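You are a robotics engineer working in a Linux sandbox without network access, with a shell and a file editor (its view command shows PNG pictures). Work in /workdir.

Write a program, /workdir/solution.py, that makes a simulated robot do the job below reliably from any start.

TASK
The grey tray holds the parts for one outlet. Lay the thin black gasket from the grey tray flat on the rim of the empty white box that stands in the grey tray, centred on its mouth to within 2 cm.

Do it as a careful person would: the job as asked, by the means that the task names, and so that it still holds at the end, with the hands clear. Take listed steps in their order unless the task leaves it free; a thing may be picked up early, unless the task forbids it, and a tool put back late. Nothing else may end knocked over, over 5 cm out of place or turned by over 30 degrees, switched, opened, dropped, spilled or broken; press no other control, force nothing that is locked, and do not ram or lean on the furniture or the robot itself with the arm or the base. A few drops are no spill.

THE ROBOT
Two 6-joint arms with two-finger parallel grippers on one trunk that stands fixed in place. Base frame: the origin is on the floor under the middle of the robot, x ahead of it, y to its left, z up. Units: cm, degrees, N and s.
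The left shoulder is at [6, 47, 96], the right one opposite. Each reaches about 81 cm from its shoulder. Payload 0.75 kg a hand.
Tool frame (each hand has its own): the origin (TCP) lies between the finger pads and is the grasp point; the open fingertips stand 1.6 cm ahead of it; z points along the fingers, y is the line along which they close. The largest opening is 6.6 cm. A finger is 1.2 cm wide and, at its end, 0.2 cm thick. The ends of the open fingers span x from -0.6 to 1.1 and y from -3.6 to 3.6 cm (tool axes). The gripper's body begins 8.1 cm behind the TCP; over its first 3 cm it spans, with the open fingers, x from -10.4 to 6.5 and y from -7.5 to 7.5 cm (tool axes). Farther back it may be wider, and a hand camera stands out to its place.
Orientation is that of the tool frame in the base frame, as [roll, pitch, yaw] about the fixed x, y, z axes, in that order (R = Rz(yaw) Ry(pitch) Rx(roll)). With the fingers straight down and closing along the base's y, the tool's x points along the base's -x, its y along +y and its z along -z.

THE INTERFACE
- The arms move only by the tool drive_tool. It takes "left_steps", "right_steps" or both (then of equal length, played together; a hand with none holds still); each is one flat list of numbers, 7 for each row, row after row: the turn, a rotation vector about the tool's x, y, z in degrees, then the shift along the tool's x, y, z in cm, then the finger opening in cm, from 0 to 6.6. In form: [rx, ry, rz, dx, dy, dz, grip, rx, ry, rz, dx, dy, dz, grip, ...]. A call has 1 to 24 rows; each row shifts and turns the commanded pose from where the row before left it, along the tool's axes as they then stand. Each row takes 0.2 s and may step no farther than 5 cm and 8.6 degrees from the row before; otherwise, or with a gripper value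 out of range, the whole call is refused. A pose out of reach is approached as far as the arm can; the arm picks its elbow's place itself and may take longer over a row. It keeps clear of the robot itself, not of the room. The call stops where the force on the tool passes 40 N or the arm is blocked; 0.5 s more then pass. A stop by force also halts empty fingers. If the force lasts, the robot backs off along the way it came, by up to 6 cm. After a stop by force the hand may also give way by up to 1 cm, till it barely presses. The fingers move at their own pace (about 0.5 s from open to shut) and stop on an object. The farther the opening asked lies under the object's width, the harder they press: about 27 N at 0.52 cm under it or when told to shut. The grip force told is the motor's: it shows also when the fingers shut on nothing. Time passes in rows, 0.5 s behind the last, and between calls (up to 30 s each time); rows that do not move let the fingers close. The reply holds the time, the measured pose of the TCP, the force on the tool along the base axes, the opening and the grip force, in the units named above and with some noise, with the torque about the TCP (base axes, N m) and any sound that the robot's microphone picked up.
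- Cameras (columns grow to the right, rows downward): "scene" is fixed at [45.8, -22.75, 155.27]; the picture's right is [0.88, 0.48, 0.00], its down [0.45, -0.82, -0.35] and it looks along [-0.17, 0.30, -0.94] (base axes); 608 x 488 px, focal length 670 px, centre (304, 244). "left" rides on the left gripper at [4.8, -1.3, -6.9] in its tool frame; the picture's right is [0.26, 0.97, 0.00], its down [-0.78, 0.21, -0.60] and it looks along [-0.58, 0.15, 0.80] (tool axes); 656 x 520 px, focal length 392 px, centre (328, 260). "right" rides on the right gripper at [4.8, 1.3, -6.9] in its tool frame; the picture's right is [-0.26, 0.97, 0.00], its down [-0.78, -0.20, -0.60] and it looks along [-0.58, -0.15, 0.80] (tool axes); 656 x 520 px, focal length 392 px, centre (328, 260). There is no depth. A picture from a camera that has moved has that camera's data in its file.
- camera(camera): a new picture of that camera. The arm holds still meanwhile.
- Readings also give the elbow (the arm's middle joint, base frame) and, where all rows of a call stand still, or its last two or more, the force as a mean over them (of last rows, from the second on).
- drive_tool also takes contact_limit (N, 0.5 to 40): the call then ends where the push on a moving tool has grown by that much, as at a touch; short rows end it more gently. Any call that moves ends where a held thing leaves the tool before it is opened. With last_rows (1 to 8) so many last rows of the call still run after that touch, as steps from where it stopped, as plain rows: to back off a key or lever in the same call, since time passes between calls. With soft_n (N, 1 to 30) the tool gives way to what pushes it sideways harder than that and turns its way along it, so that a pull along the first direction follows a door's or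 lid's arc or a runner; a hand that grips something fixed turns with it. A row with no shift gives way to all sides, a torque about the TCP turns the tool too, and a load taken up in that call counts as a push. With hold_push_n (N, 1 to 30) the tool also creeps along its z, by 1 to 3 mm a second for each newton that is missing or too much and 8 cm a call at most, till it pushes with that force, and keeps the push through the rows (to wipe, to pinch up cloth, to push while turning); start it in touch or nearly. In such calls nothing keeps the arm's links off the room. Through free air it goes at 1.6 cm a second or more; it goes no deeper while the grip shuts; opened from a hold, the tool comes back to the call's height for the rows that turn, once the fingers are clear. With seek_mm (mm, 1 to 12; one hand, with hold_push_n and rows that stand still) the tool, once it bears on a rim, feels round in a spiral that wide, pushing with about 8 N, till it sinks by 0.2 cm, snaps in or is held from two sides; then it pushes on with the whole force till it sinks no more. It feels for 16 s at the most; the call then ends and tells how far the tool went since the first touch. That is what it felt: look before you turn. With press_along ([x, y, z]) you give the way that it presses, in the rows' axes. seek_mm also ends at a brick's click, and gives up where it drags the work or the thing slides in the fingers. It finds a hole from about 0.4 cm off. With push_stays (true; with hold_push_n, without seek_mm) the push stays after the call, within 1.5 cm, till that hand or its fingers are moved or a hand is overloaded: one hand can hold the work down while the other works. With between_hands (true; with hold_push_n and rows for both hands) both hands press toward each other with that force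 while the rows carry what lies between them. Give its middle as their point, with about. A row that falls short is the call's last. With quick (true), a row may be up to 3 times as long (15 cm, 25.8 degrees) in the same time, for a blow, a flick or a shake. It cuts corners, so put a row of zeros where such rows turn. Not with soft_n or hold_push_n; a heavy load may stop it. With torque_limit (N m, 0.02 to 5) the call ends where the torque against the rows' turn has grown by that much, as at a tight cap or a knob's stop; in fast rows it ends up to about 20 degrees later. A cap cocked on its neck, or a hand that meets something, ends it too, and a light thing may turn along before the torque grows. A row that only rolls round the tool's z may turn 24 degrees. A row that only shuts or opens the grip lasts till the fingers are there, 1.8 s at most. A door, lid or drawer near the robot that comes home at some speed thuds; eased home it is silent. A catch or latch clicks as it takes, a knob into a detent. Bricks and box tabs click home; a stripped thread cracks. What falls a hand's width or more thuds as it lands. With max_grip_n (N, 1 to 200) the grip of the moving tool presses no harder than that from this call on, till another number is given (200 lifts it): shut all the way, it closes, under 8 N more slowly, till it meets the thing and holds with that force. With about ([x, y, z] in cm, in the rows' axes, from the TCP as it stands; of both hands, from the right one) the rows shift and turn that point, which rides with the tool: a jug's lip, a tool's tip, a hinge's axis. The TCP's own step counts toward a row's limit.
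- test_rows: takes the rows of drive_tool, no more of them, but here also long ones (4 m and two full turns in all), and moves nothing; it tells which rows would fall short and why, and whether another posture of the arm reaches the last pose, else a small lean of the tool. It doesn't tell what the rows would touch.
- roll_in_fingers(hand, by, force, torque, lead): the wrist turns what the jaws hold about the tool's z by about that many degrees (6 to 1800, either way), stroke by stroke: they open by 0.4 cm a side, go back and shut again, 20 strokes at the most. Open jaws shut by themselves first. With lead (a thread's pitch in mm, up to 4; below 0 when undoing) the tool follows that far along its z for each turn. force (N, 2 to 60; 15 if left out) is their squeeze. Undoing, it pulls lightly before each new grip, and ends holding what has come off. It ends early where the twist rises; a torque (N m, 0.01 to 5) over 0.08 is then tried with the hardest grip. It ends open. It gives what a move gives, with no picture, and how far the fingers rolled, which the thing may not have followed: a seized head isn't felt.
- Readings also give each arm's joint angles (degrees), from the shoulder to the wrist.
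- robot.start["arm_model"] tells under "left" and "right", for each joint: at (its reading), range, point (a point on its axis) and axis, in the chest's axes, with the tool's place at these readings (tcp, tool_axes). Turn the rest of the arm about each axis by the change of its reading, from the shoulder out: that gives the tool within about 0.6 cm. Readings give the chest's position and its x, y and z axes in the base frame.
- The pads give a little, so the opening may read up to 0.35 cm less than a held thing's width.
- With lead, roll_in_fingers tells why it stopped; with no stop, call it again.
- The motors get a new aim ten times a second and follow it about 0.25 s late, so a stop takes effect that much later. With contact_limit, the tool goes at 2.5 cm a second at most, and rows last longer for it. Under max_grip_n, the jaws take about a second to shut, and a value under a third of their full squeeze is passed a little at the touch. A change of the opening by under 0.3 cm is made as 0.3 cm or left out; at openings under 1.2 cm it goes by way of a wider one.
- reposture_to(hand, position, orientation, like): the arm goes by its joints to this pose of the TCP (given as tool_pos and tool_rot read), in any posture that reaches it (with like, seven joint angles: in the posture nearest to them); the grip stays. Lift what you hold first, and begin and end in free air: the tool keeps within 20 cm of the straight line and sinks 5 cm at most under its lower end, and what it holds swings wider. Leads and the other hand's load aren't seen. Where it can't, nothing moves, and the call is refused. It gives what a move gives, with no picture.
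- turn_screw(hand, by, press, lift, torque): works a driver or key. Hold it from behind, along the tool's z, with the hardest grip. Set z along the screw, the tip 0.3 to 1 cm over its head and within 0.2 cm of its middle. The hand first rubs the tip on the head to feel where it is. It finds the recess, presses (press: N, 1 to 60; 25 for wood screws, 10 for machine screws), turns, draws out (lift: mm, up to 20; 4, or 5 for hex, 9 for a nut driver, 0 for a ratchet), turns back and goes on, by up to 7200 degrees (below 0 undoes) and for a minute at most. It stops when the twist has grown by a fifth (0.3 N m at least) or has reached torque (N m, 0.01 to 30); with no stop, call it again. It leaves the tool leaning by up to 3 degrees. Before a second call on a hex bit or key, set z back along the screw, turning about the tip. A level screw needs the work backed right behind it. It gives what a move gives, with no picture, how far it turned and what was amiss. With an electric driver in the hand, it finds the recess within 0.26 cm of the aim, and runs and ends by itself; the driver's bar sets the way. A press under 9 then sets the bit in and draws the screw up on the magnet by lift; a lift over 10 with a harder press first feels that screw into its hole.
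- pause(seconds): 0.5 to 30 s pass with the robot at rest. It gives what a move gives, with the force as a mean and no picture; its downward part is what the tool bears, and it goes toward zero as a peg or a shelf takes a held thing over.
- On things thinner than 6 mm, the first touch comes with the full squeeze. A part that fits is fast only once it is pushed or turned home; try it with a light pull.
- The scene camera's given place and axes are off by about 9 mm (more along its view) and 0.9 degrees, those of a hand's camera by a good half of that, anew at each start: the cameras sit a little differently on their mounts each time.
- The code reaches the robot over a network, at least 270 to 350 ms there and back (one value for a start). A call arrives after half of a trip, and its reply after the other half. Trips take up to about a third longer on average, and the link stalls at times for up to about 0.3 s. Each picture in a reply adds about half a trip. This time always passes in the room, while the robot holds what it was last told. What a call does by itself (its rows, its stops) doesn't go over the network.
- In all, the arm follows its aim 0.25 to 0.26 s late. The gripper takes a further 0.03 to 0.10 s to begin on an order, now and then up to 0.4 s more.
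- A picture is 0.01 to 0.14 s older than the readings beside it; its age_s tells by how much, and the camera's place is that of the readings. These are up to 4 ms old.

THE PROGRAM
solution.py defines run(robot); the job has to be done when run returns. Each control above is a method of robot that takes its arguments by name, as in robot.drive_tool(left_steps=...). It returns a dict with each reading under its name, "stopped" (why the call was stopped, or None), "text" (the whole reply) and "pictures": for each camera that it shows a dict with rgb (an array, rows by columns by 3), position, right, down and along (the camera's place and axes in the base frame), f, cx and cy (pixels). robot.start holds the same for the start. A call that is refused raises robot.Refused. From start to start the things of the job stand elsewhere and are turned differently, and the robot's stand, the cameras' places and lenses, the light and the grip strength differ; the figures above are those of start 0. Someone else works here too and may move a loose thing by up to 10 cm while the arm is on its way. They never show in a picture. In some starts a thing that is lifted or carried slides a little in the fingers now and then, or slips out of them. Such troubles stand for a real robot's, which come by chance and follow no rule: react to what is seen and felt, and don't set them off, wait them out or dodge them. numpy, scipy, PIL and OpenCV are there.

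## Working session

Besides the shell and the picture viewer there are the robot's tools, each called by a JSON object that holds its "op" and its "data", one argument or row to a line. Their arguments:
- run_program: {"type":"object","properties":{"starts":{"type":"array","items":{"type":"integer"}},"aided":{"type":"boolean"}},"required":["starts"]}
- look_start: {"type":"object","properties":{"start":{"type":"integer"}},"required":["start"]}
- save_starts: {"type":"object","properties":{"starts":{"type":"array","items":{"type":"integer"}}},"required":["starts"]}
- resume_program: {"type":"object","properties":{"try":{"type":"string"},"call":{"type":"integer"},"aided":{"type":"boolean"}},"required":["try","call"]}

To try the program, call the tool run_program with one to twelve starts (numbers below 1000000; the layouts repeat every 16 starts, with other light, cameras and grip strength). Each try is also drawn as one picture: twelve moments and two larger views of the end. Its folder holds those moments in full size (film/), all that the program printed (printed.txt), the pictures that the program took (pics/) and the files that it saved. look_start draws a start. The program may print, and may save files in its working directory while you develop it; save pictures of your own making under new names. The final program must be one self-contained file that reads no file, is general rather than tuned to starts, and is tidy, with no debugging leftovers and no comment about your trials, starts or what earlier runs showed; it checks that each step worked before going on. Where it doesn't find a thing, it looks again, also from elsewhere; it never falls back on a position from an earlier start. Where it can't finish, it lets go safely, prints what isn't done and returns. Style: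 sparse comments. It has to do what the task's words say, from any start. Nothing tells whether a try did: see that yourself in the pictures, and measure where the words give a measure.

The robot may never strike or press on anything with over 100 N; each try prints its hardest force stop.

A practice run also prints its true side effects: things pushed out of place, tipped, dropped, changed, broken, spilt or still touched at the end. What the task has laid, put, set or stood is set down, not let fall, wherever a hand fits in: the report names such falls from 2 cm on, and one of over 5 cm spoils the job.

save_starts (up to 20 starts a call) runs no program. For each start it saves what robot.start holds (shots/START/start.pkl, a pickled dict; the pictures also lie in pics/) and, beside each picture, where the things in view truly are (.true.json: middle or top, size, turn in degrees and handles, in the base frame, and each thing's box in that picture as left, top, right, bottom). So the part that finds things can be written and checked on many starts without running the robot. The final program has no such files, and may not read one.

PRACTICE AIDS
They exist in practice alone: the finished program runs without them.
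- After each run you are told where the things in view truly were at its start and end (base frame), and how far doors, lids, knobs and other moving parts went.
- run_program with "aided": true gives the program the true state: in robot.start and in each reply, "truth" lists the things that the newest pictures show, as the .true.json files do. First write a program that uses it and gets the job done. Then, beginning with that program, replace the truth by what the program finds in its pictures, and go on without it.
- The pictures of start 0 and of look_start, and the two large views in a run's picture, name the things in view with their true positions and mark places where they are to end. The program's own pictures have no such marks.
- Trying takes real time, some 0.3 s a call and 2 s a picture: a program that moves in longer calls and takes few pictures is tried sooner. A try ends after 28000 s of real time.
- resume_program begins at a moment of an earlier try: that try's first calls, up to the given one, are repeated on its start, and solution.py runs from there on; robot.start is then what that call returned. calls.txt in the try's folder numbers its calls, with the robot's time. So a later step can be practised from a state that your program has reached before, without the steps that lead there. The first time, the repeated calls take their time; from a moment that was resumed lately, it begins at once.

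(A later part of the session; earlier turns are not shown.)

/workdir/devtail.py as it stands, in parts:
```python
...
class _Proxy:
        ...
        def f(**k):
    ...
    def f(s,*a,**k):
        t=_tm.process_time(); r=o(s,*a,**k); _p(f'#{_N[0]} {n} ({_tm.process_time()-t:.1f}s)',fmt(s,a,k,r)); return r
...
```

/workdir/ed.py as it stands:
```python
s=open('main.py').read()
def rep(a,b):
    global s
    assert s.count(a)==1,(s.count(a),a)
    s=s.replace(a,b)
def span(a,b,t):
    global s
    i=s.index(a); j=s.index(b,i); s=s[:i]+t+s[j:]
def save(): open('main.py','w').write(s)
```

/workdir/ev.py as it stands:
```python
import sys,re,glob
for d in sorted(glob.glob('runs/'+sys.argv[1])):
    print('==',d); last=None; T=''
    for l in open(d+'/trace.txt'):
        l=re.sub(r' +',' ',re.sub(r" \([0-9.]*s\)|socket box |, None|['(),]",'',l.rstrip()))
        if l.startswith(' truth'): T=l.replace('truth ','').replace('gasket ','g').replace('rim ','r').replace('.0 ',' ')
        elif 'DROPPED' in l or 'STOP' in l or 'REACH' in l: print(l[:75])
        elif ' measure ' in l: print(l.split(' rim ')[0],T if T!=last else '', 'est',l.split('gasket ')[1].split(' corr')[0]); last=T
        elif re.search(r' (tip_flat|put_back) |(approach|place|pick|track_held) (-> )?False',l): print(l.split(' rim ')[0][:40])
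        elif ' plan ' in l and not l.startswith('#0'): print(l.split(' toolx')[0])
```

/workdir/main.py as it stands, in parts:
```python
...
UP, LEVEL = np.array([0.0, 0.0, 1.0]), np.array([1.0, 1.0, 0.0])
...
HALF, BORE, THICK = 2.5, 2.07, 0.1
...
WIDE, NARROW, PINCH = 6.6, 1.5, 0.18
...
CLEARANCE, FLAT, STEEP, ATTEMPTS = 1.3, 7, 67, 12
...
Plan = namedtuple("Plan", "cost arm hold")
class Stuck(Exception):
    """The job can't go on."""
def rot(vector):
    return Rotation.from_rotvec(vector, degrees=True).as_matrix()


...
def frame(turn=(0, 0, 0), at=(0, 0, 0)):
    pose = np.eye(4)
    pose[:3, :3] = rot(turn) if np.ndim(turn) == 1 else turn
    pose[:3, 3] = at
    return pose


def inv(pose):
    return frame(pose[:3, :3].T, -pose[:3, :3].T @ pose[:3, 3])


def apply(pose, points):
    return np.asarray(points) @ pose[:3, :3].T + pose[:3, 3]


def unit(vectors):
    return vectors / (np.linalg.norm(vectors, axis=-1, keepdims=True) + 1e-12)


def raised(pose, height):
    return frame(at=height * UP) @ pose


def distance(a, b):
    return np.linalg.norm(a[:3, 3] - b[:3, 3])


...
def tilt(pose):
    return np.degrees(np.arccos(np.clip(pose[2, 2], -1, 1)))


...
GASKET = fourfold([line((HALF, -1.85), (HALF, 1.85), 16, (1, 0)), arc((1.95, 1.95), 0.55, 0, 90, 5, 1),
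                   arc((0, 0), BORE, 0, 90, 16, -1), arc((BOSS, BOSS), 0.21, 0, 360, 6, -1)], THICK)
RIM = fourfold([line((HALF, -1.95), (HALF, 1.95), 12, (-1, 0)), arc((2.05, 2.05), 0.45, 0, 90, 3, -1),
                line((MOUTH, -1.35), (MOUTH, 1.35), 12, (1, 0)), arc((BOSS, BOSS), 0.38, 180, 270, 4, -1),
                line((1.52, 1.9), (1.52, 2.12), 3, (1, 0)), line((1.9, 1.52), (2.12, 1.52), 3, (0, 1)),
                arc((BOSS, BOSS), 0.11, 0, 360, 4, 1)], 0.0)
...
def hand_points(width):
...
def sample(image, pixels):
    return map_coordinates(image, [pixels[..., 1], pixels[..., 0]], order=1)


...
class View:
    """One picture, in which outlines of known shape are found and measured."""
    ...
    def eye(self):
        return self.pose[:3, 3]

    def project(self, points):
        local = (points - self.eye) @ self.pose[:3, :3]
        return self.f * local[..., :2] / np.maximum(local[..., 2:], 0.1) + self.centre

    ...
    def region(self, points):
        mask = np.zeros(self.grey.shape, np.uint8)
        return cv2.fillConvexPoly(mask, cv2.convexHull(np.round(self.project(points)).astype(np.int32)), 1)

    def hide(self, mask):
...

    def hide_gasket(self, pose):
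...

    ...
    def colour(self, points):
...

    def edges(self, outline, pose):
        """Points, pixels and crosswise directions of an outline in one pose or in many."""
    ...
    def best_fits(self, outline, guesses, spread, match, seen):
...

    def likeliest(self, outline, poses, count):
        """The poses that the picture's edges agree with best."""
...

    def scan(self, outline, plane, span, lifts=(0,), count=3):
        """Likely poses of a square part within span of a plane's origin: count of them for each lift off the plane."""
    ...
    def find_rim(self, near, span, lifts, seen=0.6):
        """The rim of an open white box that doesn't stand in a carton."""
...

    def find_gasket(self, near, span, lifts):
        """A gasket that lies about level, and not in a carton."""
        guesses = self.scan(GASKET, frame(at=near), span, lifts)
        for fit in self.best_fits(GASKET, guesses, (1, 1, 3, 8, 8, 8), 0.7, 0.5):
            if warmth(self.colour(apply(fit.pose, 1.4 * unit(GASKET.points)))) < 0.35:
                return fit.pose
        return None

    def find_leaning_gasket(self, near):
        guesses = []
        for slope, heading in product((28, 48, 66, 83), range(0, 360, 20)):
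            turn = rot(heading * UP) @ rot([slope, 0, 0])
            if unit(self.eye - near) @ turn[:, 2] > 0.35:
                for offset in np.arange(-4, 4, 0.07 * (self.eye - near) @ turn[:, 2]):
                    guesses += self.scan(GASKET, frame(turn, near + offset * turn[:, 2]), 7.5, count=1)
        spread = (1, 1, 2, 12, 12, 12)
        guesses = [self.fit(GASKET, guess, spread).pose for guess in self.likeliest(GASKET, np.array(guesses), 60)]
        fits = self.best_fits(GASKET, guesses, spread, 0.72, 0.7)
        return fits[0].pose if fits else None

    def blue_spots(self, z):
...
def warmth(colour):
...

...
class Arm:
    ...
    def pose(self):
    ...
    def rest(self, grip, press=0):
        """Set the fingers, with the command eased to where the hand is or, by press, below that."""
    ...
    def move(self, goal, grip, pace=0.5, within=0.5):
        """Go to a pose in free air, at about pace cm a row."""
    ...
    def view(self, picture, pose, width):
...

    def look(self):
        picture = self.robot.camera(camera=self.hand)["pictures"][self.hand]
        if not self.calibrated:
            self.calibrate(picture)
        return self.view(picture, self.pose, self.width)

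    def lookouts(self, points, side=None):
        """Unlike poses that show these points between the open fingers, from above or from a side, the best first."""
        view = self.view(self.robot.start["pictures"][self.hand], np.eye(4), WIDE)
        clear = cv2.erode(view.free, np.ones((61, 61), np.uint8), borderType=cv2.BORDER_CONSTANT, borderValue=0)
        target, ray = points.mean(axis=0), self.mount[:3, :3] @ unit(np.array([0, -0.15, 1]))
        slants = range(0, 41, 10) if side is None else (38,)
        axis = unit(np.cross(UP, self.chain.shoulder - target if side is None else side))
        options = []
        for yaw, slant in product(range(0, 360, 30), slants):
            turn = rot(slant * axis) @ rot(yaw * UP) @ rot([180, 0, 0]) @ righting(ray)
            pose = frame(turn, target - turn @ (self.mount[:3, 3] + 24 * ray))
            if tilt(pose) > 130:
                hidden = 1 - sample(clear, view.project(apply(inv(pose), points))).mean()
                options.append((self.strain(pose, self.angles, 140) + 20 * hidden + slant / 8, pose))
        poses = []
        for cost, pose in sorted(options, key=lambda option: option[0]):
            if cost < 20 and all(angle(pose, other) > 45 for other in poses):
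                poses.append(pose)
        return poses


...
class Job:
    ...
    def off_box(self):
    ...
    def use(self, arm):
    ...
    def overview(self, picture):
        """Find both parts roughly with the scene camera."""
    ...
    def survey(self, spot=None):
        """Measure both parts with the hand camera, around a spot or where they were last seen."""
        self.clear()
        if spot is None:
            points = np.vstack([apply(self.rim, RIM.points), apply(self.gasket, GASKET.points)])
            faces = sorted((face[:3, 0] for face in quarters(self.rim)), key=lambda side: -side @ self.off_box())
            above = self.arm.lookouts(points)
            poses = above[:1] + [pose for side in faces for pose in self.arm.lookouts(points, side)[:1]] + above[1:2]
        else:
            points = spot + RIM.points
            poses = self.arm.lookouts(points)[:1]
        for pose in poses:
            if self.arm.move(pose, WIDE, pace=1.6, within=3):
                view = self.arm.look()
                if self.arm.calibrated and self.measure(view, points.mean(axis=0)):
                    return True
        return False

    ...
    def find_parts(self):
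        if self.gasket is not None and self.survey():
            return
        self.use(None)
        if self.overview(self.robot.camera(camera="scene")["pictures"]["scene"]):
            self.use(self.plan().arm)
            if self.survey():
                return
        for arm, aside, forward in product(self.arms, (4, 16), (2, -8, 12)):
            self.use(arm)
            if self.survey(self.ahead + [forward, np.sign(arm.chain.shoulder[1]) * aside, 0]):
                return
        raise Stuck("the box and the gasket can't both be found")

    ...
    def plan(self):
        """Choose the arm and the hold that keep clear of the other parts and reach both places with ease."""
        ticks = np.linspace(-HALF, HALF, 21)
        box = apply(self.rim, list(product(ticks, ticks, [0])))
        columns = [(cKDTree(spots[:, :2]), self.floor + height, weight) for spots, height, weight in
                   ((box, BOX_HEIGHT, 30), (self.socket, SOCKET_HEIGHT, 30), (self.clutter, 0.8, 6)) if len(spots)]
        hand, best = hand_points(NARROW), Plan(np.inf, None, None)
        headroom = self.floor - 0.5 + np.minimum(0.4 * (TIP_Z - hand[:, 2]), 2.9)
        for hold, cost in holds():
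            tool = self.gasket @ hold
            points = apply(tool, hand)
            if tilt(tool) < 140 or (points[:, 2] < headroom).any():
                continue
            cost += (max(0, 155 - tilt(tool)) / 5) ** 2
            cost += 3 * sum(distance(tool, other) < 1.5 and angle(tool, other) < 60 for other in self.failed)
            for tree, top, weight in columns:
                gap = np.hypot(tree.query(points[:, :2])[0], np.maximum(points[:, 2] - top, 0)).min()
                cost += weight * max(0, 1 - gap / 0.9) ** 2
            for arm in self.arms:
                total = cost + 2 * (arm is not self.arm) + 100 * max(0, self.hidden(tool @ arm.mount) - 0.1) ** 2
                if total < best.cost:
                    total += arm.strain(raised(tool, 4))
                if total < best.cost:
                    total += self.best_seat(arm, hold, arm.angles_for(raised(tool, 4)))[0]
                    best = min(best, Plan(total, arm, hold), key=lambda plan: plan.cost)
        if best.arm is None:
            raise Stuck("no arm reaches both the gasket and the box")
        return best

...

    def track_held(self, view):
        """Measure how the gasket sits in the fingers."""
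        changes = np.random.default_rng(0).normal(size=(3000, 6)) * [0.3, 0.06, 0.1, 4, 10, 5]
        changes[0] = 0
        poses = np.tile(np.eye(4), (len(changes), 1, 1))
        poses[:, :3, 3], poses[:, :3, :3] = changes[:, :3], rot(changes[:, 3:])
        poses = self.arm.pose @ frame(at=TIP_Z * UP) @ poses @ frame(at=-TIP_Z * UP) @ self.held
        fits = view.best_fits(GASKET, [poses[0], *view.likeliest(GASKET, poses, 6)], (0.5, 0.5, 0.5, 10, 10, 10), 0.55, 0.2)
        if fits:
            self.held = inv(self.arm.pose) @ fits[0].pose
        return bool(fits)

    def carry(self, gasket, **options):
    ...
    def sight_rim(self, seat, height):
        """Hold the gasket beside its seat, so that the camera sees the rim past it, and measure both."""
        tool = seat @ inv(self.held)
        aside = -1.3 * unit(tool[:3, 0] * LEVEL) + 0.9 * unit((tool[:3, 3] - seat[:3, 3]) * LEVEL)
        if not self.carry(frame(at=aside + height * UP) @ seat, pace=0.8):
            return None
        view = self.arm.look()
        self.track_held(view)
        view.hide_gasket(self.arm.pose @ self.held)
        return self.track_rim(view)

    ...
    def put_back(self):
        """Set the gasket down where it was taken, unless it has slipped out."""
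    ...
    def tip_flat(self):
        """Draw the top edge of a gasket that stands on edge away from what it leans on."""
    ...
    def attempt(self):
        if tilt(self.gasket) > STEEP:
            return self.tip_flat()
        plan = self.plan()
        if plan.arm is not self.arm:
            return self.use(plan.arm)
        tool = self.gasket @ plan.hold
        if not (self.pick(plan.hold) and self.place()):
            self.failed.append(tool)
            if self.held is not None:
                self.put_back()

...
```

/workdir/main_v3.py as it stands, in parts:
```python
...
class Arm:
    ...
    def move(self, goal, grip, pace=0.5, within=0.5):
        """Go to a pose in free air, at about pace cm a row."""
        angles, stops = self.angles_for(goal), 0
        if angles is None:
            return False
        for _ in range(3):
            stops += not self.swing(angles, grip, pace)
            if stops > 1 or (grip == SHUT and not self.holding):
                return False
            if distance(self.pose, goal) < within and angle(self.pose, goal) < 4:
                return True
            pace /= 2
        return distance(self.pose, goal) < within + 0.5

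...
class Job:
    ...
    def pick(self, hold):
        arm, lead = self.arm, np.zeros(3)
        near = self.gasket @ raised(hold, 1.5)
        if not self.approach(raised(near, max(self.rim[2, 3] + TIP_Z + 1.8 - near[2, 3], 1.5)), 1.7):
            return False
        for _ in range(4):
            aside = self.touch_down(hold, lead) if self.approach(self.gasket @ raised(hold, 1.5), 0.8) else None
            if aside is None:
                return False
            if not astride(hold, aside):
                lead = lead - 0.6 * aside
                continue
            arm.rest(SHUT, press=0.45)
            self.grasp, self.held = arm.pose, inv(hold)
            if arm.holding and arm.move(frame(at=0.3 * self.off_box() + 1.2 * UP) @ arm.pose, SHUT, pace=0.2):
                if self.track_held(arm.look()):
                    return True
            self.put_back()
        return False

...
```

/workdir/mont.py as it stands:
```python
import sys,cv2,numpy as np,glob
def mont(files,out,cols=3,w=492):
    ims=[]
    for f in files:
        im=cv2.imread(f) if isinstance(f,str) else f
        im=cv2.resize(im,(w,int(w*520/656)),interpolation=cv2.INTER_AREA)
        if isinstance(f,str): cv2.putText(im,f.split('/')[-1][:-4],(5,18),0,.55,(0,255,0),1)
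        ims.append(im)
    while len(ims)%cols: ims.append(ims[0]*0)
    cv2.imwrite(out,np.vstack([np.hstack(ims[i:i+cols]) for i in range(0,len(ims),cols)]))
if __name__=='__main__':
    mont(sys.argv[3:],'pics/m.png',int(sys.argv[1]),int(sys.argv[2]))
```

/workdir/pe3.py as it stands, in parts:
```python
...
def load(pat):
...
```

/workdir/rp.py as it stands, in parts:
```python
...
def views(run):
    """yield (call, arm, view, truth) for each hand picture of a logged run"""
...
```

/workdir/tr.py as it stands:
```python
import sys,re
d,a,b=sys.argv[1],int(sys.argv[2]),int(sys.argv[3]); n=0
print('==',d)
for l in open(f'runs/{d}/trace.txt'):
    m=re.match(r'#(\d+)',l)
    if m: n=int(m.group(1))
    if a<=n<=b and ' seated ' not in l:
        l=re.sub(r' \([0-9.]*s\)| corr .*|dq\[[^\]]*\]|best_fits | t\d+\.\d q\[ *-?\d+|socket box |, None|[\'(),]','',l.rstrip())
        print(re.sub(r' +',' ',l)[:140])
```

```bash
cd /workdir && cat > /tmp/b.py <<'E'
import sys; sys.path.insert(0,'/workdir')
from pe4 import *
RR=load(sys.argv[1])
for R in RR:
    print(R[0]['run'],'v5',' | '.join(f"{r['w0']}/{r['F']:.0f} {r['wl']}/{r['Fl']:.0f} {r['w']}/{r['F1']:.0f}" for r in R if r['v']==5 and 'wl' in r))
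for R in RR[:1]+RR[4:]:
    print(R[0]['run'],' | '.join(f"{r['w0']}/{r['F']:.0f} {r['wl']}/{r['Fl']:.0f} {r['w']}/{r['F1']:.0f}" for r in R[:16] if r['v']!=5 and 'wl' in r))
E
python /tmp/b.py '017_*'; python - <<'E'
import pickle
L=pickle.load(open('/workdir/runs/017_start31/log.pkl','rb'))
import re
S=set()
for n,k,r in L:
    if n=='drive_tool':
        for l in r['text'].split('\n'):
            if not re.match(r'(left|right|time|chest)',l): S.add(re.sub(r'[\d.]+','#',l)[:200])
print(S)
for i,(n,k,r) in enumerate(L):
    if n=='drive_tool' and i>66: print(i,len(k['right_steps'])//7,k['right_steps'][6],r['time'],r['right_grip_width'],r['right_grip_force'],r['stopped'])
E
```

```text
017_start13 v5 0.36/6 0.36/5 0.3/22 | 0.36/6 0.36/6 0.3/22 | 0.36/6 0.36/6 0.3/22 | 0.39/7 0.39/7 0.33/22 | 0.36/5 0.36/6 0.3/22 | 0.36/5 0.36/6 0.3/22
017_start16 v5 0.35/5 0.35/6 0.32/20
017_start2 v5 0.32/11 0.32/11 0.3/33 | 0.35/11 0.35/10 0.28/33 | 0.35/10 0.35/10 0.28/33 | 0.35/10 0.35/10 0.28/32 | 0.23/0 0.23/0 0.0/26
017_start31 v5 0.34/9 0.34/8 0.28/33
017_start4 v5 0.33/9 0.33/8 0.3/25 | 0.33/8 0.33/9 0.3/25 | 0.33/8 0.33/8 0.3/25 | 0.33/7 0.33/8 0.26/25 | 0.33/8 0.33/9 0.3/25 | 0.33/8 0.33/9 0.3/25
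017_start7 v5 0.35/7 0.35/6 0.29/26 | 0.35/6 0.35/7 0.29/26 | 0.35/6 0.35/7 0.29/26 | 0.35/6 0.35/7 0.29/26 | 0.45/11 0.45/11 0.42/26
017_start13 0.24/0 0.24/0 0.0/17 | 0.39/3 0.39/3 0.39/3 | 0.48/5 0.48/5 0.42/22 | 0.3/22 0.3/22 0.3/22 | 0.39/3 0.39/3 0.39/3 | 0.33/22 0.33/22 0.33/22 | 0.48/5 0.48/6 0.42/22 | 0.3/22 0.3/22 0.3/23 | 0.3/22 0.3/22 0.3/22 | 0.36/3 0.39/4 0.39/3 | 0.3/22 0.3/22 0.3/22 | 0.48/6 0.48/6 0.48/6 | 0.3/22 0.3/22 0.3/22
017_start4 0.4/2 0.4/2 0.3/25 | 0.26/25 0.26/25 0.26/25 | 0.46/8 0.46/8 0.43/25 | 0.26/25 0.26/25 0.26/24 | 0.36/4 0.36/3 0.36/3 | 0.3/25 0.3/25 0.3/26 | 0.4/0 0.4/0 0.0/19 | 0.46/8 0.46/8 0.4/25 | 0.26/25 0.26/25 0.26/25 | 0.3/26 0.3/25 0.3/25 | 0.3/25 0.3/25 0.3/25 | 0.26/25 0.26/25 0.26/26 | 0.46/8 0.46/7 0.4/25 | 0.3/25 0.3/24 0.3/25
017_start7 0.38/3 0.38/3 0.38/3 | 0.36/4 0.36/3 0.36/4 | 0.46/6 0.46/7 0.41/26 | 0.36/4 0.36/4 0.36/4 | 0.36/4 0.36/4 0.36/4 | 0.48/6 0.48/6 0.48/7 | 0.36/4 0.36/3 0.36/4 | 0.48/6 0.48/7 0.41/26 | 0.36/4 0.36/4 0.36/3 | 0.36/4 0.36/4 0.36/4 | 0.36/4 0.36/4 0.36/4 | 0.29/26 0.41/0 0.0/21 | 0.48/6 0.25/0 0.0/20 | 0.28/27 0.28/26 0.28/27
set()
67 10 0.18 153.8 0.34 8.5 None
68 3 0.0 155.2 0.28 32.9 None
70 7 0.0 158.5 0.28 32.4 None
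71 3 1.5 160.1 1.48 0.1 None
72 7 1.5 162.3 1.48 0.1 None
74 18 1.5 167.7 1.48 0.2 None
76 3 0.32 170.5 0.0 6.7 None
77 10 0.32 173.4 0.4 0.1 None
78 3 0.0 174.9 0.0 25.7 None
80 3 1.5 177.2 1.5 0.3 None
81 15 1.5 181.2 1.5 0.1 None
```

```bash
cd /workdir && cat > /tmp/e.py <<'E'
import sys; sys.path.insert(0,'/workdir')
import ed
from ed import *
ed.s=ed.s.replace('PINCH','SHUT')
rep("WIDE, NARROW, SHUT = 6.6, 1.5, 0.18","WIDE, NARROW, PINCH, SHUT = 6.6, 1.5, 0.18, 0.0")
rep("return self.squeeze > 2 and SHUT < self.width < 0.75","return self.squeeze > 2 and 0.14 < self.width < 0.75")
rep("(grip == SHUT and not self.holding)","(grip <= PINCH and not self.holding)")
span("            arm.rest(SHUT, press=0.45)","    def track_held",'''            if self.lift(hold):
                return True
            self.put_back()
        return False

    def lift(self, hold):
        """Pinch lightly and tighten only in the air: a full squeeze can wedge the gasket under the fingertips."""
        arm = self.arm
        arm.rest(PINCH, press=0.45)
        self.grasp, self.held = arm.pose, inv(hold)
        if not (arm.holding and arm.move(frame(at=0.3 * self.off_box() + 1.2 * UP) @ arm.pose, PINCH, pace=0.2)):
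            return False
        arm.rest(SHUT)
        return arm.holding and self.track_held(arm.look())

''')
save()
E
python /tmp/e.py; python tr.py 016_start0 29 47; python mont.py 3 1800 runs/016_start0/ov023.jpg runs/016_start0/ov03[0-9].jpg
```

```text
== 016_start0
#29 0.1s RIM
#29 0.0s GASKET [47.53 -2.47 81.15]y53.9t51.7 m0.97 s0.63
#29 approach -> True rim [46.55 1.54 82.79]y41.0t0.0 gasket [47.53 -2.47 81.15]y53.9t51.7
#30 swing r 46 70 29 50 -125] dp[-0.03 0.05 -0.04] F3 w1.48
 truth [gasket [47.5 -2.5 81.0] -124.0 53 rim [46.5 1.6 82.5] -49.0]
#31 0.0s GASKET [47.53 -2.47 81.17]y53.7t51.9 m0.95 s0.65
#33 swing r 45 70 28 51 -124] dp[-0.03 0.02 -0.12] F3 w0.55
 truth [gasket [47.6 -2.8 82.1] -124.0 52 rim [46.4 1.6 82.5] -50.0]
#34 0.1s GASKET [47.54 -2.75 82.2 ]y53.7t51.9 m0.91 s0.49
#34 track_held True held [ 0.05 -2.19 1.12] n [ 0.54 0.03 -0.84]
#34 pick -> True rim [46.56 1.55 82.81]y41.0t0.0 gasket [47.53 -2.47 81.17]y53.7t51.9
#35 swing r 41 68 26 58 -121] dp[ 0. 0.04 -0.08] F11 w0.55
#36 swing r 38 78 -10 32 -163] dp[ 0.16 -0.03 0.1 ] F6 w0.55
 truth [gasket [46.2 0.1 85.1] -49.0 1 rim [46.4 1.6 82.5] -50.0]
#37 0.1s GASKET [46.11 -0.19 84.93]y130.8t1.2 m0.86 s0.49
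#37 track_held True held [ 0.06 -2.17 1.05] n [ 0.53 0.02 -0.85]
#37 0.1s RIM
#37 place -> False rim [46.56 1.55 82.81]y41.0t0.0 gasket [47.53 -2.47 81.17]y53.7t51.9
#38 swing r 37 78 -10 33 -163] dp[-0.02 -0.09 -0.17] F3 w0.55
#40 swing r 41 68 26 57 -122] dp[-0.02 -0.04 0.12] F1 w0.52
#41 swing r 45 70 29 51 -125] dp[-0.02 0.19 0.24] F5 w0.52
#42 swing r 46 70 29 50 -125] dp[ 0. 0.01 -0.05] F4 w0.52
#44 swing r 45 69 28 52 -125] dp[-0.01 0. -0.26] F15 w1.53
#44 put_back -> None rim [46.56 1.55 82.81]y41.0t0.0 gasket [47.49 -2.51 81.13]y54.2t51.4
#45 swing r 40 65 25 61 -119] dp[-0.01 -0.05 -0.17] F5 w1.53
#46 swing r 27 76 -25 47 -139] dp[ 0. -0.04 0.16] F11 w6.59
 truth [gasket [47.5 -2.5 80.9] -122.0 50 rim [46.4 1.6 82.5] -50.0]
#47 0.1s RIM [46.36 1.42 82.36]y39.6t0.2 m0.92 s1.00
#47 0.1s GASKET
#47 0.4s GASKET [47.48 -2.77 80.68]y55.8t49.7 m0.97 s1.00
#47 measure -> True rim [46.4 1.37 82.36]y39.6t0.0 gasket [47.48 -2.77 80.68]y55.8t49.7
#47 plan right cost 16.2 lean 33 toolx [ 0.87 -0.44 -0.21] at [-0.88 -2.59 0.57]
```

View /workdir/pics/m.png

```text
read_image /workdir/pics/m.png failed: ret.returncode=1, ret.stderr=b'convert: the picture is 5400x2852 pixels; each side may be at most 4096\n'
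```

```bash
cd /workdir && python mont.py 3 600 runs/016_start0/ov023.jpg runs/016_start0/ov034.jpg runs/016_start0/ov037.jpg
```

```text
(no output)
```

View /workdir/pics/m.png

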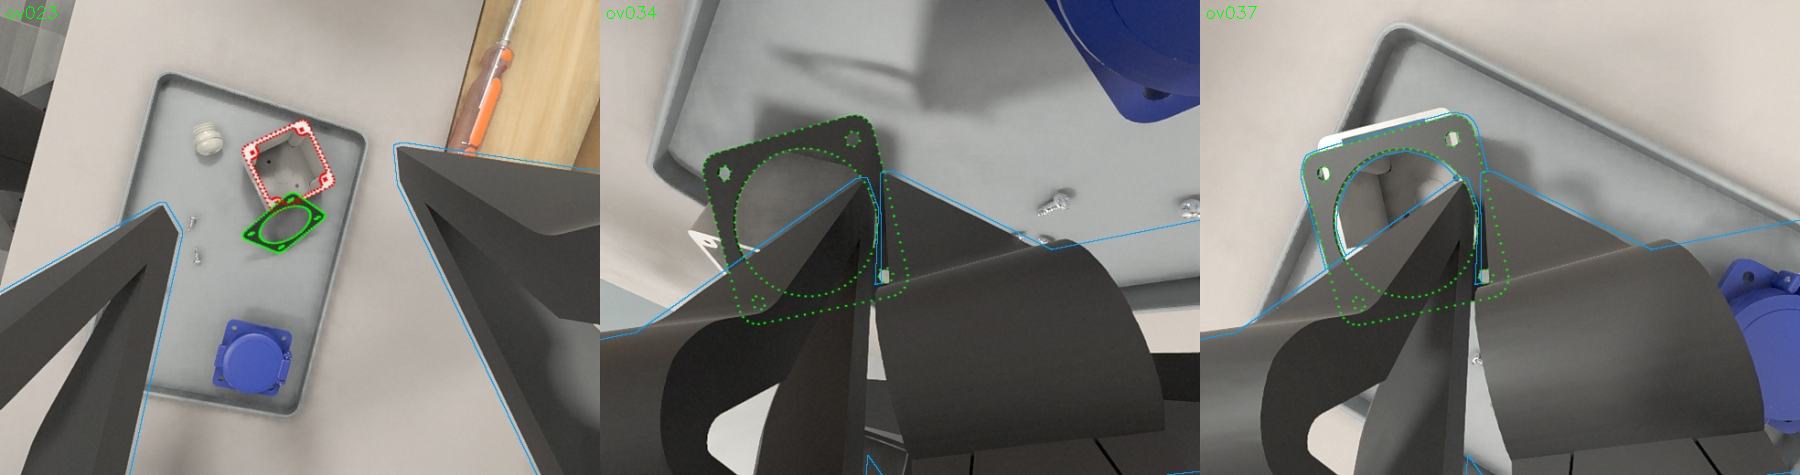

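```bash
cd /workdir && cat > /tmp/e.py <<'E'
import sys; sys.path.insert(0,'/workdir')
import ed
from ed import *
rep('''    def look(self):
''','''    def outlook(self, width):
        """What the fingers leave in sight, in the tool's frame."""
        return self.view(self.robot.start["pictures"][self.hand], np.eye(4), width)

    def look(self):
''')
rep('''view = self.view(self.robot.start["pictures"][self.hand], np.eye(4), WIDE)''','''view = self.outlook(WIDE)''')
span('''        tool = seat @ inv(self.held)
        aside =''','''        view = self.arm.look()
        self.track_held(view)''','''        view = self.arm.outlook(self.arm.width)
        view.hide_gasket(self.held)
        clear = cv2.GaussianBlur(view.free, (0, 0), 6)

        def worth(spot):
            pixels = view.project(apply(self.held @ inv(spot) @ self.rim, RIM.points))
            return min(sample(clear, pixels).mean(), 0.55) - 0.1 * distance(spot, over)

        over = raised(seat, height)
        spots = [frame(at=rot(yaw * UP)[0] * aside) @ over for yaw in range(0, 360, 20) for aside in (1, 1.4, 1.8)]
        if not self.carry(max(spots, key=worth), pace=0.8):
            return None
''')
save()
E
python /tmp/e.py; python ev.py '008_start2[14]' | cut -c1-130
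```

```text
== runs/008_start21
#3 measure -> True  [g[42.7 -10.6 78.4] -96 0 r[43.6 -4.4 82.5] 159.0] est [ 42.79 -10.54 78.99]y83.2t0.5
#3 plan right cost 0.5 lean 3
 DROPPED at [ 0.38 -2.81 0. ]
#18 put_back -> None
#22 measure -> True  [g[43.5 -10.2 78.4] 78 180 r[43.6 -4.4 82.5] 159.0] est [ 42.77 -10.43 78.03]y78.8t0.6
#22 plan right cost 0.1 lean 3
#31 put_back -> None
#38 track_held False held [ 0.01 -1.91 1
#42 put_back -> None
#42 pick -> False
#45 measure -> True  [g[43.6 -10.2 78.4] 78 180 r[43.9 -3.7 82.5] 159.0] est [ 43.02 -10.4 78.3 ]y77.2t0.3
#45 plan right cost 1.2 lean 9
#57 track_held False held [-0.4 2.15 1.6
 STOP stopped in row 5 right hand: the held thing left the tool; the comman
#60 put_back -> None
#62 approach -> False
#62 pick -> False
#65 measure -> False  [g[43.8 -10.3 78.3] 78 175 r[43.8 -3.9 82.6] 158.0] est [ 43.58 -10.31 79.8 ]y75.9t1.9
#68 measure -> False  est [ 43.58 -10.31 79.8 ]y75.9t1.9
#72 measure -> False  est [ 43.58 -10.31 79.8 ]y75.9t1.9
#75 measure -> False  est [ 43.58 -10.31 79.8 ]y75.9t1.9
#78 measure -> False  est [ 43.58 -10.31 79.8 ]y75.9t1.9
#80 plan right cost 30.4 lean 0
#83 measure -> True  est [ 42.8 -17.84 81.34]y-1.9t0.7
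#83 plan right cost 26.8 lean 0
#86 approach -> False
#86 pick -> False
#89 measure -> False  est [ 42.8 -17.84 81.34]y-1.9t0.7
#92 measure -> False  est [ 42.8 -17.84 81.34]y-1.9t0.7
#96 measure -> False  est [ 42.8 -17.84 81.34]y-1.9t0.7
#99 measure -> False  est [ 42.8 -17.84 81.34]y-1.9t0.7
#101 measure -> False  est [ 42.8 -17.84 81.34]y-1.9t0.7
#104 plan right cost 32.2 lean 0
#107 measure -> True  est [ 42.56 -17.79 81.42]y-1.8t0.1
#107 plan right cost 27.0 lean 9
#112 approach -> False
#112 pick -> False
#116 measure -> False  est [ 42.56 -17.79 81.42]y-1.8t0.1
#118 measure -> False  est [ 42.56 -17.79 81.42]y-1.8t0.1
#122 measure -> False  est [ 42.56 -17.79 81.42]y-1.8t0.1
#125 measure -> False  est [ 42.56 -17.79 81.42]y-1.8t0.1
#128 measure -> False  est [ 42.56 -17.79 81.42]y-1.8t0.1
#131 plan right cost 30.5 lean 15
#134 measure -> True  est [ 42.67 -17.8 81.39]y-1.9t0.4
#134 plan right cost 28.2 lean 9
== runs/008_start24
#3 measure -> True  [g[42.7 -0.6 78.4] -96 0 r[43.6 6.2 82.5] 88.0] est [42.86 -0.09 78.89]y-6.6t0.4
#3 plan left cost 1.2 lean 15
 DROPPED at [ 0.6 -2.52 0. ]
#17 put_back -> None
#20 measure -> False  [g[44.9 3.6 81.0] -108 81 r[43.6 6.2 82.5] 88.0] est [44.59 4.27 84.17]y-5.3t0.1
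#22 measure -> False  est [44.59 4.27 84.17]y-5.3t0.1
#26 measure -> False  est [44.59 4.27 84.17]y-5.3t0.1
#29 measure -> False  est [44.59 4.27 84.17]y-5.3t0.1
#35 measure -> False  est [44.59 4.27 84.17]y-5.3t0.1
#37 measure -> False  est [44.59 4.27 84.17]y-5.3t0.1
#39 measure -> False  est [44.59 4.27 84.17]y-5.3t0.1
#41 measure -> False  est [44.59 4.27 84.17]y-5.3t0.1
#43 measure -> False  est [44.59 4.27 84.17]y-5.3t0.1
#45 measure -> False  est [44.59 4.27 84.17]y-5.3t0.1
#50 measure -> True  est [42.82 -8.5 80.3 ]y1.8t0.2
#50 plan right cost 34.8 lean 27
#52 approach -> False
#52 pick -> False
#55 measure -> False  est [42.82 -8.5 80.3 ]y1.8t0.2
#59 measure -> False  est [42.82 -8.5 80.3 ]y1.8t0.2
#63 measure -> False  est [42.82 -8.5 80.3 ]y1.8t0.2
#66 measure -> False  est [42.82 -8.5 80.3 ]y1.8t0.2
#71 measure -> False  est [42.82 -8.5 80.3 ]y1.8t0.2
#73 measure -> False  est [42.82 -8.5 80.3 ]y1.8t0.2
#75 measure -> False  est [42.82 -8.5 80.3 ]y1.8t0.2
#77 measure -> False  est [42.82 -8.5 80.3 ]y1.8t0.2
#79 measure -> False  est [42.82 -8.5 80.3 ]y1.8t0.2
#81 measure -> False  est [42.82 -8.5 80.3 ]y1.8t0.2
#86 measure -> True  est [42.79 -8.67 80.37]y1.4t0.3
#86 plan left cost 35.0 lean 27
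#91 measure -> False  est [42.79 -8.67 80.37]y1.4t0.3
#93 measure -> False  est [42.79 -8.67 80.37]y1.4t0.3
#97 measure -> False  est [42.79 -8.67 80.37]y1.4t0.3
#99 measure -> False  est [42.79 -8.67 80.37]y1.4t0.3
#105 measure -> False  est [42.79 -8.67 80.37]y1.4t0.3
#107 measure -> False  est [42.79 -8.67 80.37]y1.4t0.3
#109 measure -> False  est [42.79 -8.67 80.37]y1.4t0.3
#111 measure -> False  est [42.79 -8.67 80.37]y1.4t0.3
#113 measure -> False  est [42.79 -8.67 80.37]y1.4t0.3
#115 measure -> False  est [42.79 -8.67 80.37]y1.4t0.3
#120 measure -> True  est [42.61 -8.71 80.59]y1.5t0.7
#120 plan right cost 34.1 lean 27
#122 approach -> False
#122 pick -> False
#125 measure -> False  est [42.61 -8.71 80.59]y1.5t0.7
#129 measure -> False  est [42.61 -8.71 80.59]y1.5t0.7
#133 measure -> False  est [42.61 -8.71 80.59]y1.5t0.7
#136 measure -> False  est [42.61 -8.71 80.59]y1.5t0.7
#141 measure -> False  est [42.61 -8.71 80.59]y1.5t0.7
#143 measure -> False  est [42.61 -8.71 80.59]y1.5t0.7
#145 measure -> False  est [42.61 -8.71 80.59]y1.5t0.7
#147 measure -> False  est [42.61 -8.71 80.59]y1.5t0.7
#149 measure -> False  est [42.61 -8.71 80.59]y1.5t0.7
#151 measure -> False  est [42.61 -8.71 80.59]y1.5t0.7
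#156 measure -> True  est [42.91 -8.59 80.27]y1.6t0.1
#156 plan left cost 37.1 lean 27
#161 measure -> False  est [42.91 -8.59 80.27]y1.6t0.1
#163 measure -> False  est [42.91 -8.59 80.27]y1.6t0.1
#167 measure -> False  est [42.91 -8.59 80.27]y1.6t0.1
#169 measure -> False  est [42.91 -8.59 80.27]y1.6t0.1
#175 measure -> False  est [42.91 -8.59 80.27]y1.6t0.1
#177 measure -> False  est [42.91 -8.59 80.27]y1.6t0.1
#179 measure -> False  est [42.91 -8.59 80.27]y1.6t0.1
#181 measure -> False  est [42.91 -8.59 80.27]y1.6t0.1
#183 measure -> False  est [42.91 -8.59 80.27]y1.6t0.1
#185 measure -> False  est [42.91 -8.59 80.27]y1.6t0.1
#190 measure -> True  est [42.72 -8.65 80.38]y1.5t0.3
#190 plan left cost 36.0 lean 27
#195 measure -> False  est [42.72 -8.65 80.38]y1.5t0.3
#197 measure -> False  est [42.72 -8.65 80.38]y1.5t0.3
#201 measure -> False  est [42.72 -8.65 80.38]y1.5t0.3
#203 measure -> False  est [42.72 -8.65 80.38]y1.5t0.3
#209 measure -> False  est [42.72 -8.65 80.38]y1.5t0.3
#211 measure -> False  est [42.72 -8.65 80.38]y1.5t0.3
#213 measure -> False  est [42.72 -8.65 80.38]y1.5t0.3
#215 measure -> False  est [42.72 -8.65 80.38]y1.5t0.3
#217 measure -> False  est [42.72 -8.65 80.38]y1.5t0.3
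#219 measure -> False  est [42.72 -8.65 80.38]y1.5t0.3
#224 measure -> True  est [42.65 -8.71 80.4 ]y1.4t0.2
#224 plan left cost 35.5 lean 30
#229 measure -> False  est [42.65 -8.71 80.4 ]y1.4t0.2
#231 measure -> False  est [42.65 -8.71 80.4 ]y1.4t0.2
#235 measure -> False  est [42.65 -8.71 80.4 ]y1.4t0.2
#237 measure -> False  est [42.65 -8.71 80.4 ]y1.4t0.2
#243 measure -> False  est [42.65 -8.71 80.4 ]y1.4t0.2
#245 measure -> False  est [42.65 -8.71 80.4 ]y1.4t0.2
#247 measure -> False  est [42.65 -8.71 80.4 ]y1.4t0.2
#249 measure -> False  est [42.65 -8.71 80.4 ]y1.4t0.2
#251 measure -> False  est [42.65 -8.71 80.4 ]y1.4t0.2
#253 measure -> False  est [42.65 -8.71 80.4 ]y1.4t0.2
#258 measure -> False  est [42.65 -8.71 80.4 ]y1.4t0.2
#260 measure -> False  est [42.7 -8.4 82.4]y1.8t5.7
#262 measure -> False  est [42.7 -8.4 82.4]y1.8t5.7
#264 measure -> False  est [42.7 -8.4 82.4]y1.8t5.7
#266 measure -> False  est [42.7 -8.4 82.4]y1.8t5.7
#268 measure -> False  est [42.7 -8.4 82.4]y1.8t5.7
```

```bash
cd /workdir && python mont.py 3 560 runs/008_start24/ov0{20,22,26,29,35,50}.jpg
```

```text
(no output)
```

View /workdir/pics/m.png

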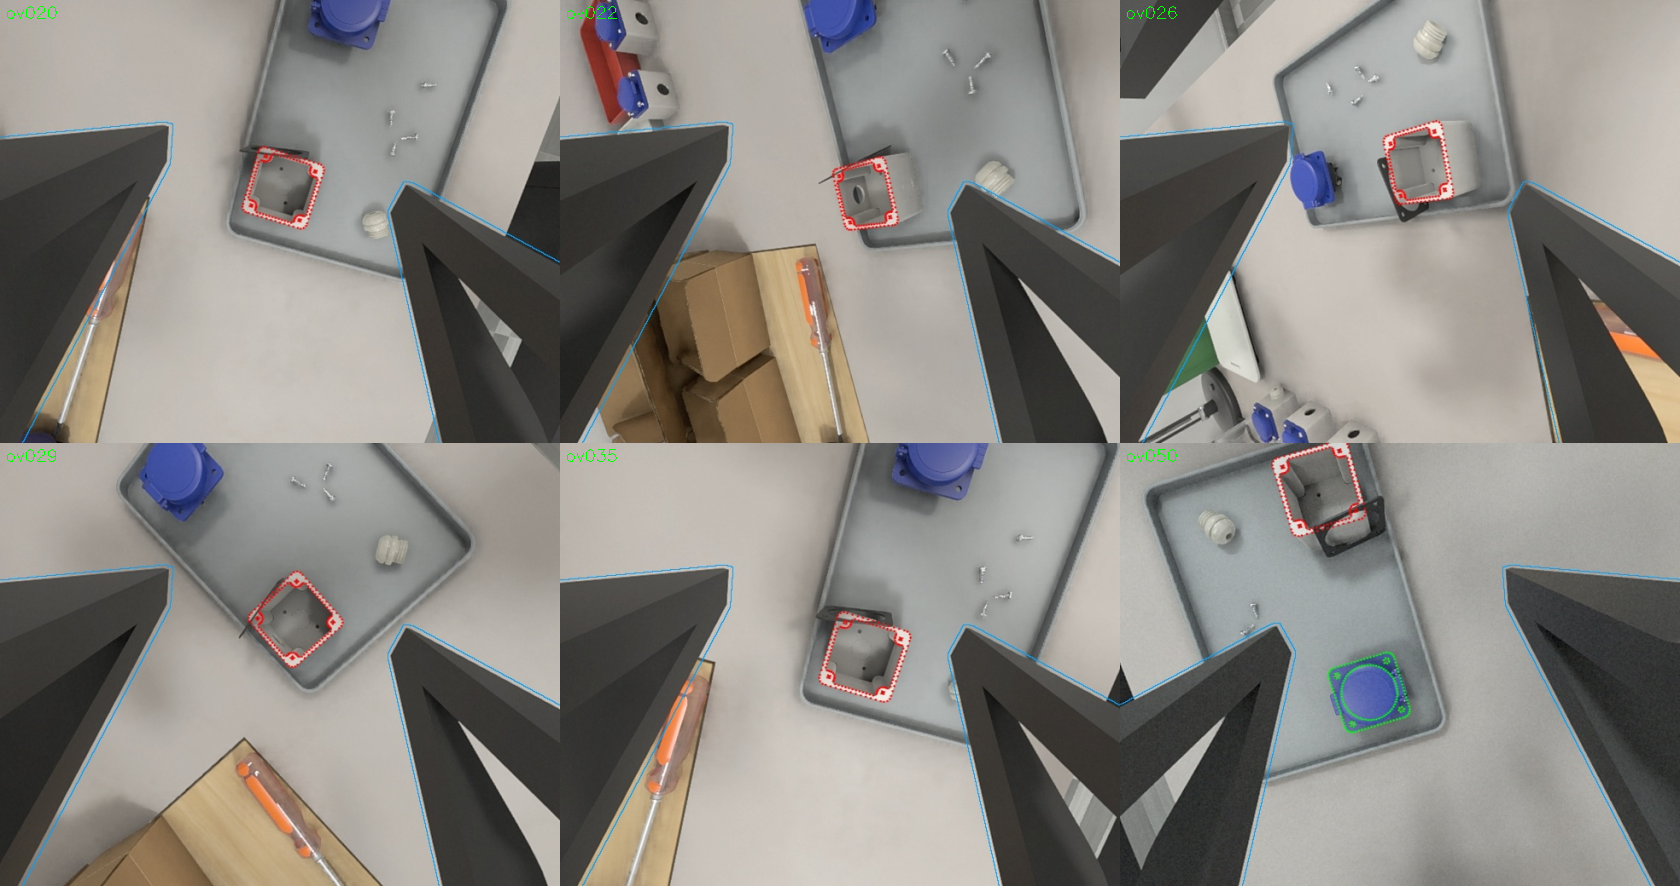

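```bash
cd /workdir && cat > /tmp/e.py <<'E'
import sys; sys.path.insert(0,'/workdir')
import ed
from ed import *
span('''    def find_gasket(self''','''    def find_leaning''','''    def black_part(self, fits):
        """The first of these fits of the gasket that isn't the blue socket's flange and doesn't lie in a carton."""
        for fit in fits:
            body = self.colour(apply(fit.pose, GASKET.points - 0.15 * GASKET.normals))
            ground = self.colour(apply(fit.pose, 1.4 * unit(GASKET.points)))
            if warmth(body) > -0.45 and warmth(ground) < 0.35:
                return fit.pose
        return None

    def find_gasket(self, near, span, lifts):
        guesses = self.scan(GASKET, frame(at=near), span, lifts)
        return self.black_part(self.best_fits(GASKET, guesses, (1, 1, 3, 8, 8, 8), 0.7, 0.5))

''')
rep('''        fits = self.best_fits(GASKET, guesses, spread, 0.72, 0.7)
        return fits[0].pose if fits else None
''','''        return self.black_part(self.best_fits(GASKET, guesses, spread, 0.72, 0.7))
''')
rep('''        if self.gasket is not None and self.survey():
            return
        self.use(None)''','''        if self.gasket is not None:
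            for arm in sorted(self.arms, key=lambda arm: arm is not self.arm):
                self.use(arm)
                if self.survey():
                    return
        self.use(None)''')
rep('''        if best.arm is None:
            raise Stuck("no arm reaches both the gasket and the box")
        return best''','''        return best''')
rep("hand, best = hand_points(NARROW), Plan(np.inf, None, None)","""nearest = min(self.arms, key=lambda arm: np.linalg.norm(arm.chain.shoulder - self.gasket[:3, 3]))
        hand, best = hand_points(NARROW), Plan(np.inf, nearest, None)""")
rep('''        if tilt(self.gasket) > STEEP:
            return self.tip_flat()
        plan = self.plan()
''','''        plan = self.plan()
        if tilt(self.gasket) > (STEEP if plan.cost < 30 else 45):
            return self.tip_flat()
        if plan.hold is None:
            raise Stuck("no arm reaches both the gasket and the box")
''')
save()
E
python /tmp/e.py; cat > /tmp/c.py <<'E'
import sys; sys.path.insert(0,'/workdir')
from rp import *
import json
W=[];
for d in sorted(glob.glob('shots/*')):
    s=pickle.load(open(d+'/start.pkl','rb')); r=R(); r.start=s; j=Job(r); v=View(s['pictures']['scene'])
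    ok=j.overview(s['pictures']['scene'])
    if not ok: print(d,'FAIL'); continue
    g=v.find_gasket(j.gasket[:3,3],21,(-2,2))
    b=v.colour(apply(g,GASKET.points-.15*GASKET.normals)); gr=v.colour(apply(g,1.4*unit(GASKET.points)))
    so=v.colour(apply(frame(at=[-.1,-7.2,2.5])@g,1.*unit(GASKET.points)))
    W.append((warmth(b),warmth(gr),warmth(so),b.mean()/gr.mean()))
W=np.array(W); print(len(W),W.min(0),W.max(0))
for i,a,v,t in views('008_start24'):
    if i==50:
        print(v.find_gasket(np.array([43,0,82.5]),17,np.arange(-5.3,1.3,1.08))); g=v.find_leaning_gasket(np.array([44.6,4.3,80.4])); print(None if g is None else (g[:3,3],tilt(g)))
E
python /tmp/c.py
```

```text
16 [-0.1  -0.09 -1.35  0.25] [0.25 0.14 0.04 0.39]
None
None
```

```bash
cd /workdir && cat > /tmp/c.py <<'E'
import sys; sys.path.insert(0,'/workdir')
from rp import *
import time
for i,a,v,t in views('008_start24'):
    if i in(50,):
        rim=v.find_rim(np.array([43,0,82.5]),17,1.2*np.arange(-2,3)); print('rim',rim[:3,3],tilt(rim),'eye',v.eye)
        near=rim[:3,3]+[1.3,-2.6,-1.5]
        print([x for x in t if x['name']=='gasket'])
        for cosmin in(.35,.25):
          for nn in (near,np.array([44.6,4.3,80.4])):
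            guesses = []
            for slope, heading in product((28, 48, 66, 83), range(0, 360, 20)):
                turn = rot(heading * UP) @ rot([slope, 0, 0])
                if unit(v.eye - nn) @ turn[:, 2] > cosmin:
                    for offset in np.arange(-4, 4, 0.07 * (v.eye - nn) @ turn[:, 2]):
                        guesses += v.scan(GASKET, frame(turn, nn + offset * turn[:, 2]), 7.5, count=1)
            spread = (1, 1, 2, 12, 12, 12)
            G = [v.fit(GASKET, guess, spread).pose for guess in v.likeliest(GASKET, np.array(guesses), 60)]
            F=v.best_fits(GASKET,G,spread,.5,.5)
            print(cosmin,len(guesses),[(f.pose[:3,3].round(1).tolist(),round(tilt(f.pose)),round(f.match,2),round(unit(v.eye-f.pose[:3,3])@f.pose[:3,2],2)) for f in F[:3]])
        im=cv2.resize(v.rgb[:,:,::-1].astype('u1'),None,fx=4,fy=4,interpolation=cv2.INTER_CUBIC)
        for q in v.edges(GASKET,F[0].pose)[1]: cv2.circle(im,tuple(int(c*4+1.5) for c in q),1,(0,255,0),-1)
        cv2.imwrite('pics/m.png',im[:700,600:1400])
E
python /tmp/c.py
```

```text
rim [43.13  4.88 81.62] 2.774218893917266 eye [ 46.11  -4.24 104.72]
[{'name': 'gasket', 'centre': [44.9, 3.6, 81.0], 'size': [5.0, 5.0, 0.1], 'yaw': -108.0, 'tilt': 81, 'foot_top_z': [78.3, 83.6]}]
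0.35 374 [([44.4, 2.3, 80.0], 79, np.float64(0.87), np.float64(0.45)), ([44.4, 2.4, 80.3], 48, np.float64(0.63), np.float64(0.45)), ([44.3, 2.5, 80.0], 48, np.float64(0.6), np.float64(0.44))]
0.35 386 [([44.4, 2.4, 80.3], 49, np.float64(0.61), np.float64(0.43)), ([44.4, 2.4, 80.3], 48, np.float64(0.6), np.float64(0.45)), ([43.5, 3.5, 74.7], 66, np.float64(0.59), np.float64(0.63))]
0.25 468 [([44.4, 2.3, 80.0], 79, np.float64(0.87), np.float64(0.45)), ([44.4, 2.4, 80.3], 48, np.float64(0.63), np.float64(0.45)), ([44.3, 2.5, 80.0], 48, np.float64(0.6), np.float64(0.44))]
0.25 446 [([44.4, 2.4, 80.3], 49, np.float64(0.61), np.float64(0.43)), ([44.4, 2.4, 80.3], 48, np.float64(0.6), np.float64(0.45)), ([43.5, 3.5, 74.7], 66, np.float64(0.59), np.float64(0.63))]
```

View /workdir/pics/m.png

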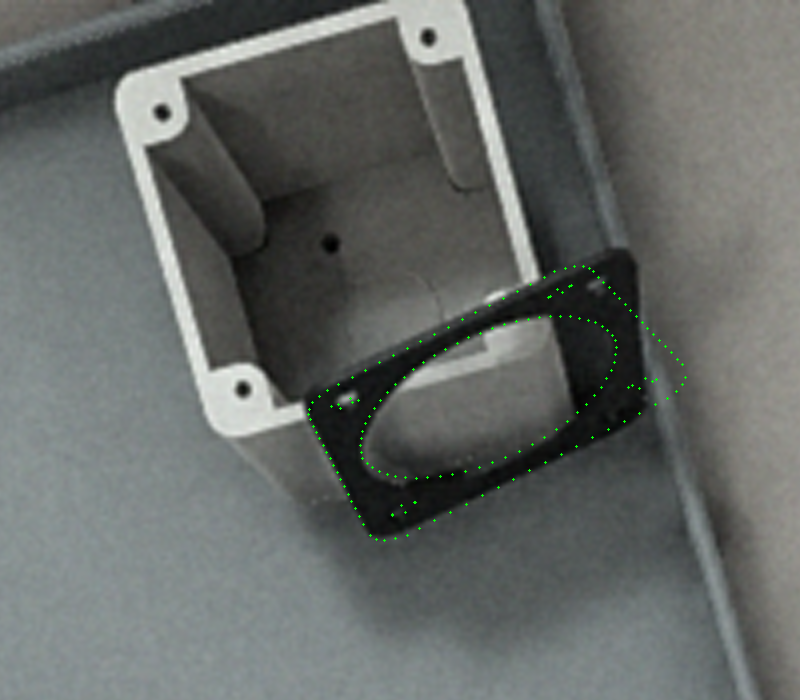

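```bash
cd /workdir && cat > t_lean.py <<'E'
import sys; sys.path.insert(0,'/workdir')
from rp import *
import time,copy,main
from multiprocessing import Pool
cv2.setNumThreads(1)
BG=[]
for run in('015_start3','015_start12','016_start10','016_start8'):
    i,a,v,t=list(views(run))[-1]
    g=v.find_gasket(np.array([x['centre'] for x in t if x['name']=='gasket'][0]),9,(-1,0,1)); BG.append((v,g))
def draw(v,G):
    S=4; m=np.zeros((v.grey.shape[0]*S,v.grey.shape[1]*S),np.uint8)
    an=np.radians(np.arange(0,360,5)); circ=np.c_[np.cos(an),np.sin(an),0*an]
    outer=circ*.55+1.95*np.sign(np.c_[np.cos(an+.01),np.sin(an+.01),0*an])
    for z in(-.05,0,.05):
        k=np.zeros_like(m); P=lambda p:np.round((v.project(apply(G,p+z*UP))+.5)*S-.5).astype(np.int32)
        cv2.fillPoly(k,[P(outer)],255); cv2.fillPoly(k,[P(circ*BORE)],0)
        for sx,sy in product((-1,1),repeat=2): cv2.fillPoly(k,[P(circ*.21+[1.9*sx,1.9*sy,0])],0)
        m|=k
    a=cv2.GaussianBlur(cv2.resize(m,v.grey.shape[::-1],interpolation=cv2.INTER_AREA)/255.,(0,0),.6)[...,None]
    w=copy.copy(v); w.rgb=(v.rgb*(1-a)+a*(30+np.random.default_rng(0).normal(size=v.rgb.shape)*2)).astype('f4'); w.grey=cv2.GaussianBlur(w.rgb.mean(2),(0,0),.7); return w
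def one(n):
    g=np.random.default_rng(n); v,top=BG[n%len(BG)]
    v=copy.copy(v); v.free=v.free.copy(); v.hide(v.region(apply(top,GASKET.points*.9)))
    while True:
        G=frame(rot(g.uniform(0,360)*UP)@rot([g.uniform(15,88),0,0])@rot(g.uniform(0,90)*UP),top[:3,3]+[g.uniform(-4,2),g.uniform(-8,-5),g.uniform(-3,-1)])
        c=unit(v.eye-G[:3,3])@G[:3,2]
        if c>.4 and sample(v.free,v.project(apply(G,GASKET.points))).mean()>.9: break
    w=draw(v,G); t=time.process_time(); r=w.find_leaning_gasket(G[:3,3]+g.uniform(-2,2,3)*[1,1,.4])
    return tilt(G),c,-1 if r is None else int(distance(r,G)<.6 and abs(r[:3,2]@G[:3,2])>.99),time.process_time()-t
if __name__=='__main__':
    with Pool(os.cpu_count()) as p: A=np.array(p.map(one,range(int(sys.argv[1]))))
    print('found',(A[:,2]==1).sum(),'wrong',(A[:,2]==0).sum(),'none',(A[:,2]<0).sum(),'t',A[:,3].mean().round(1)); print(A[A[:,2]<1][:,:3].round(2).tolist())
E
nproc; OMP_NUM_THREADS=1 OPENBLAS_NUM_THREADS=1 timeout 550 python t_lean.py 60
```

```text
2
found 60 wrong 0 none 0 t 11.7
[]
```

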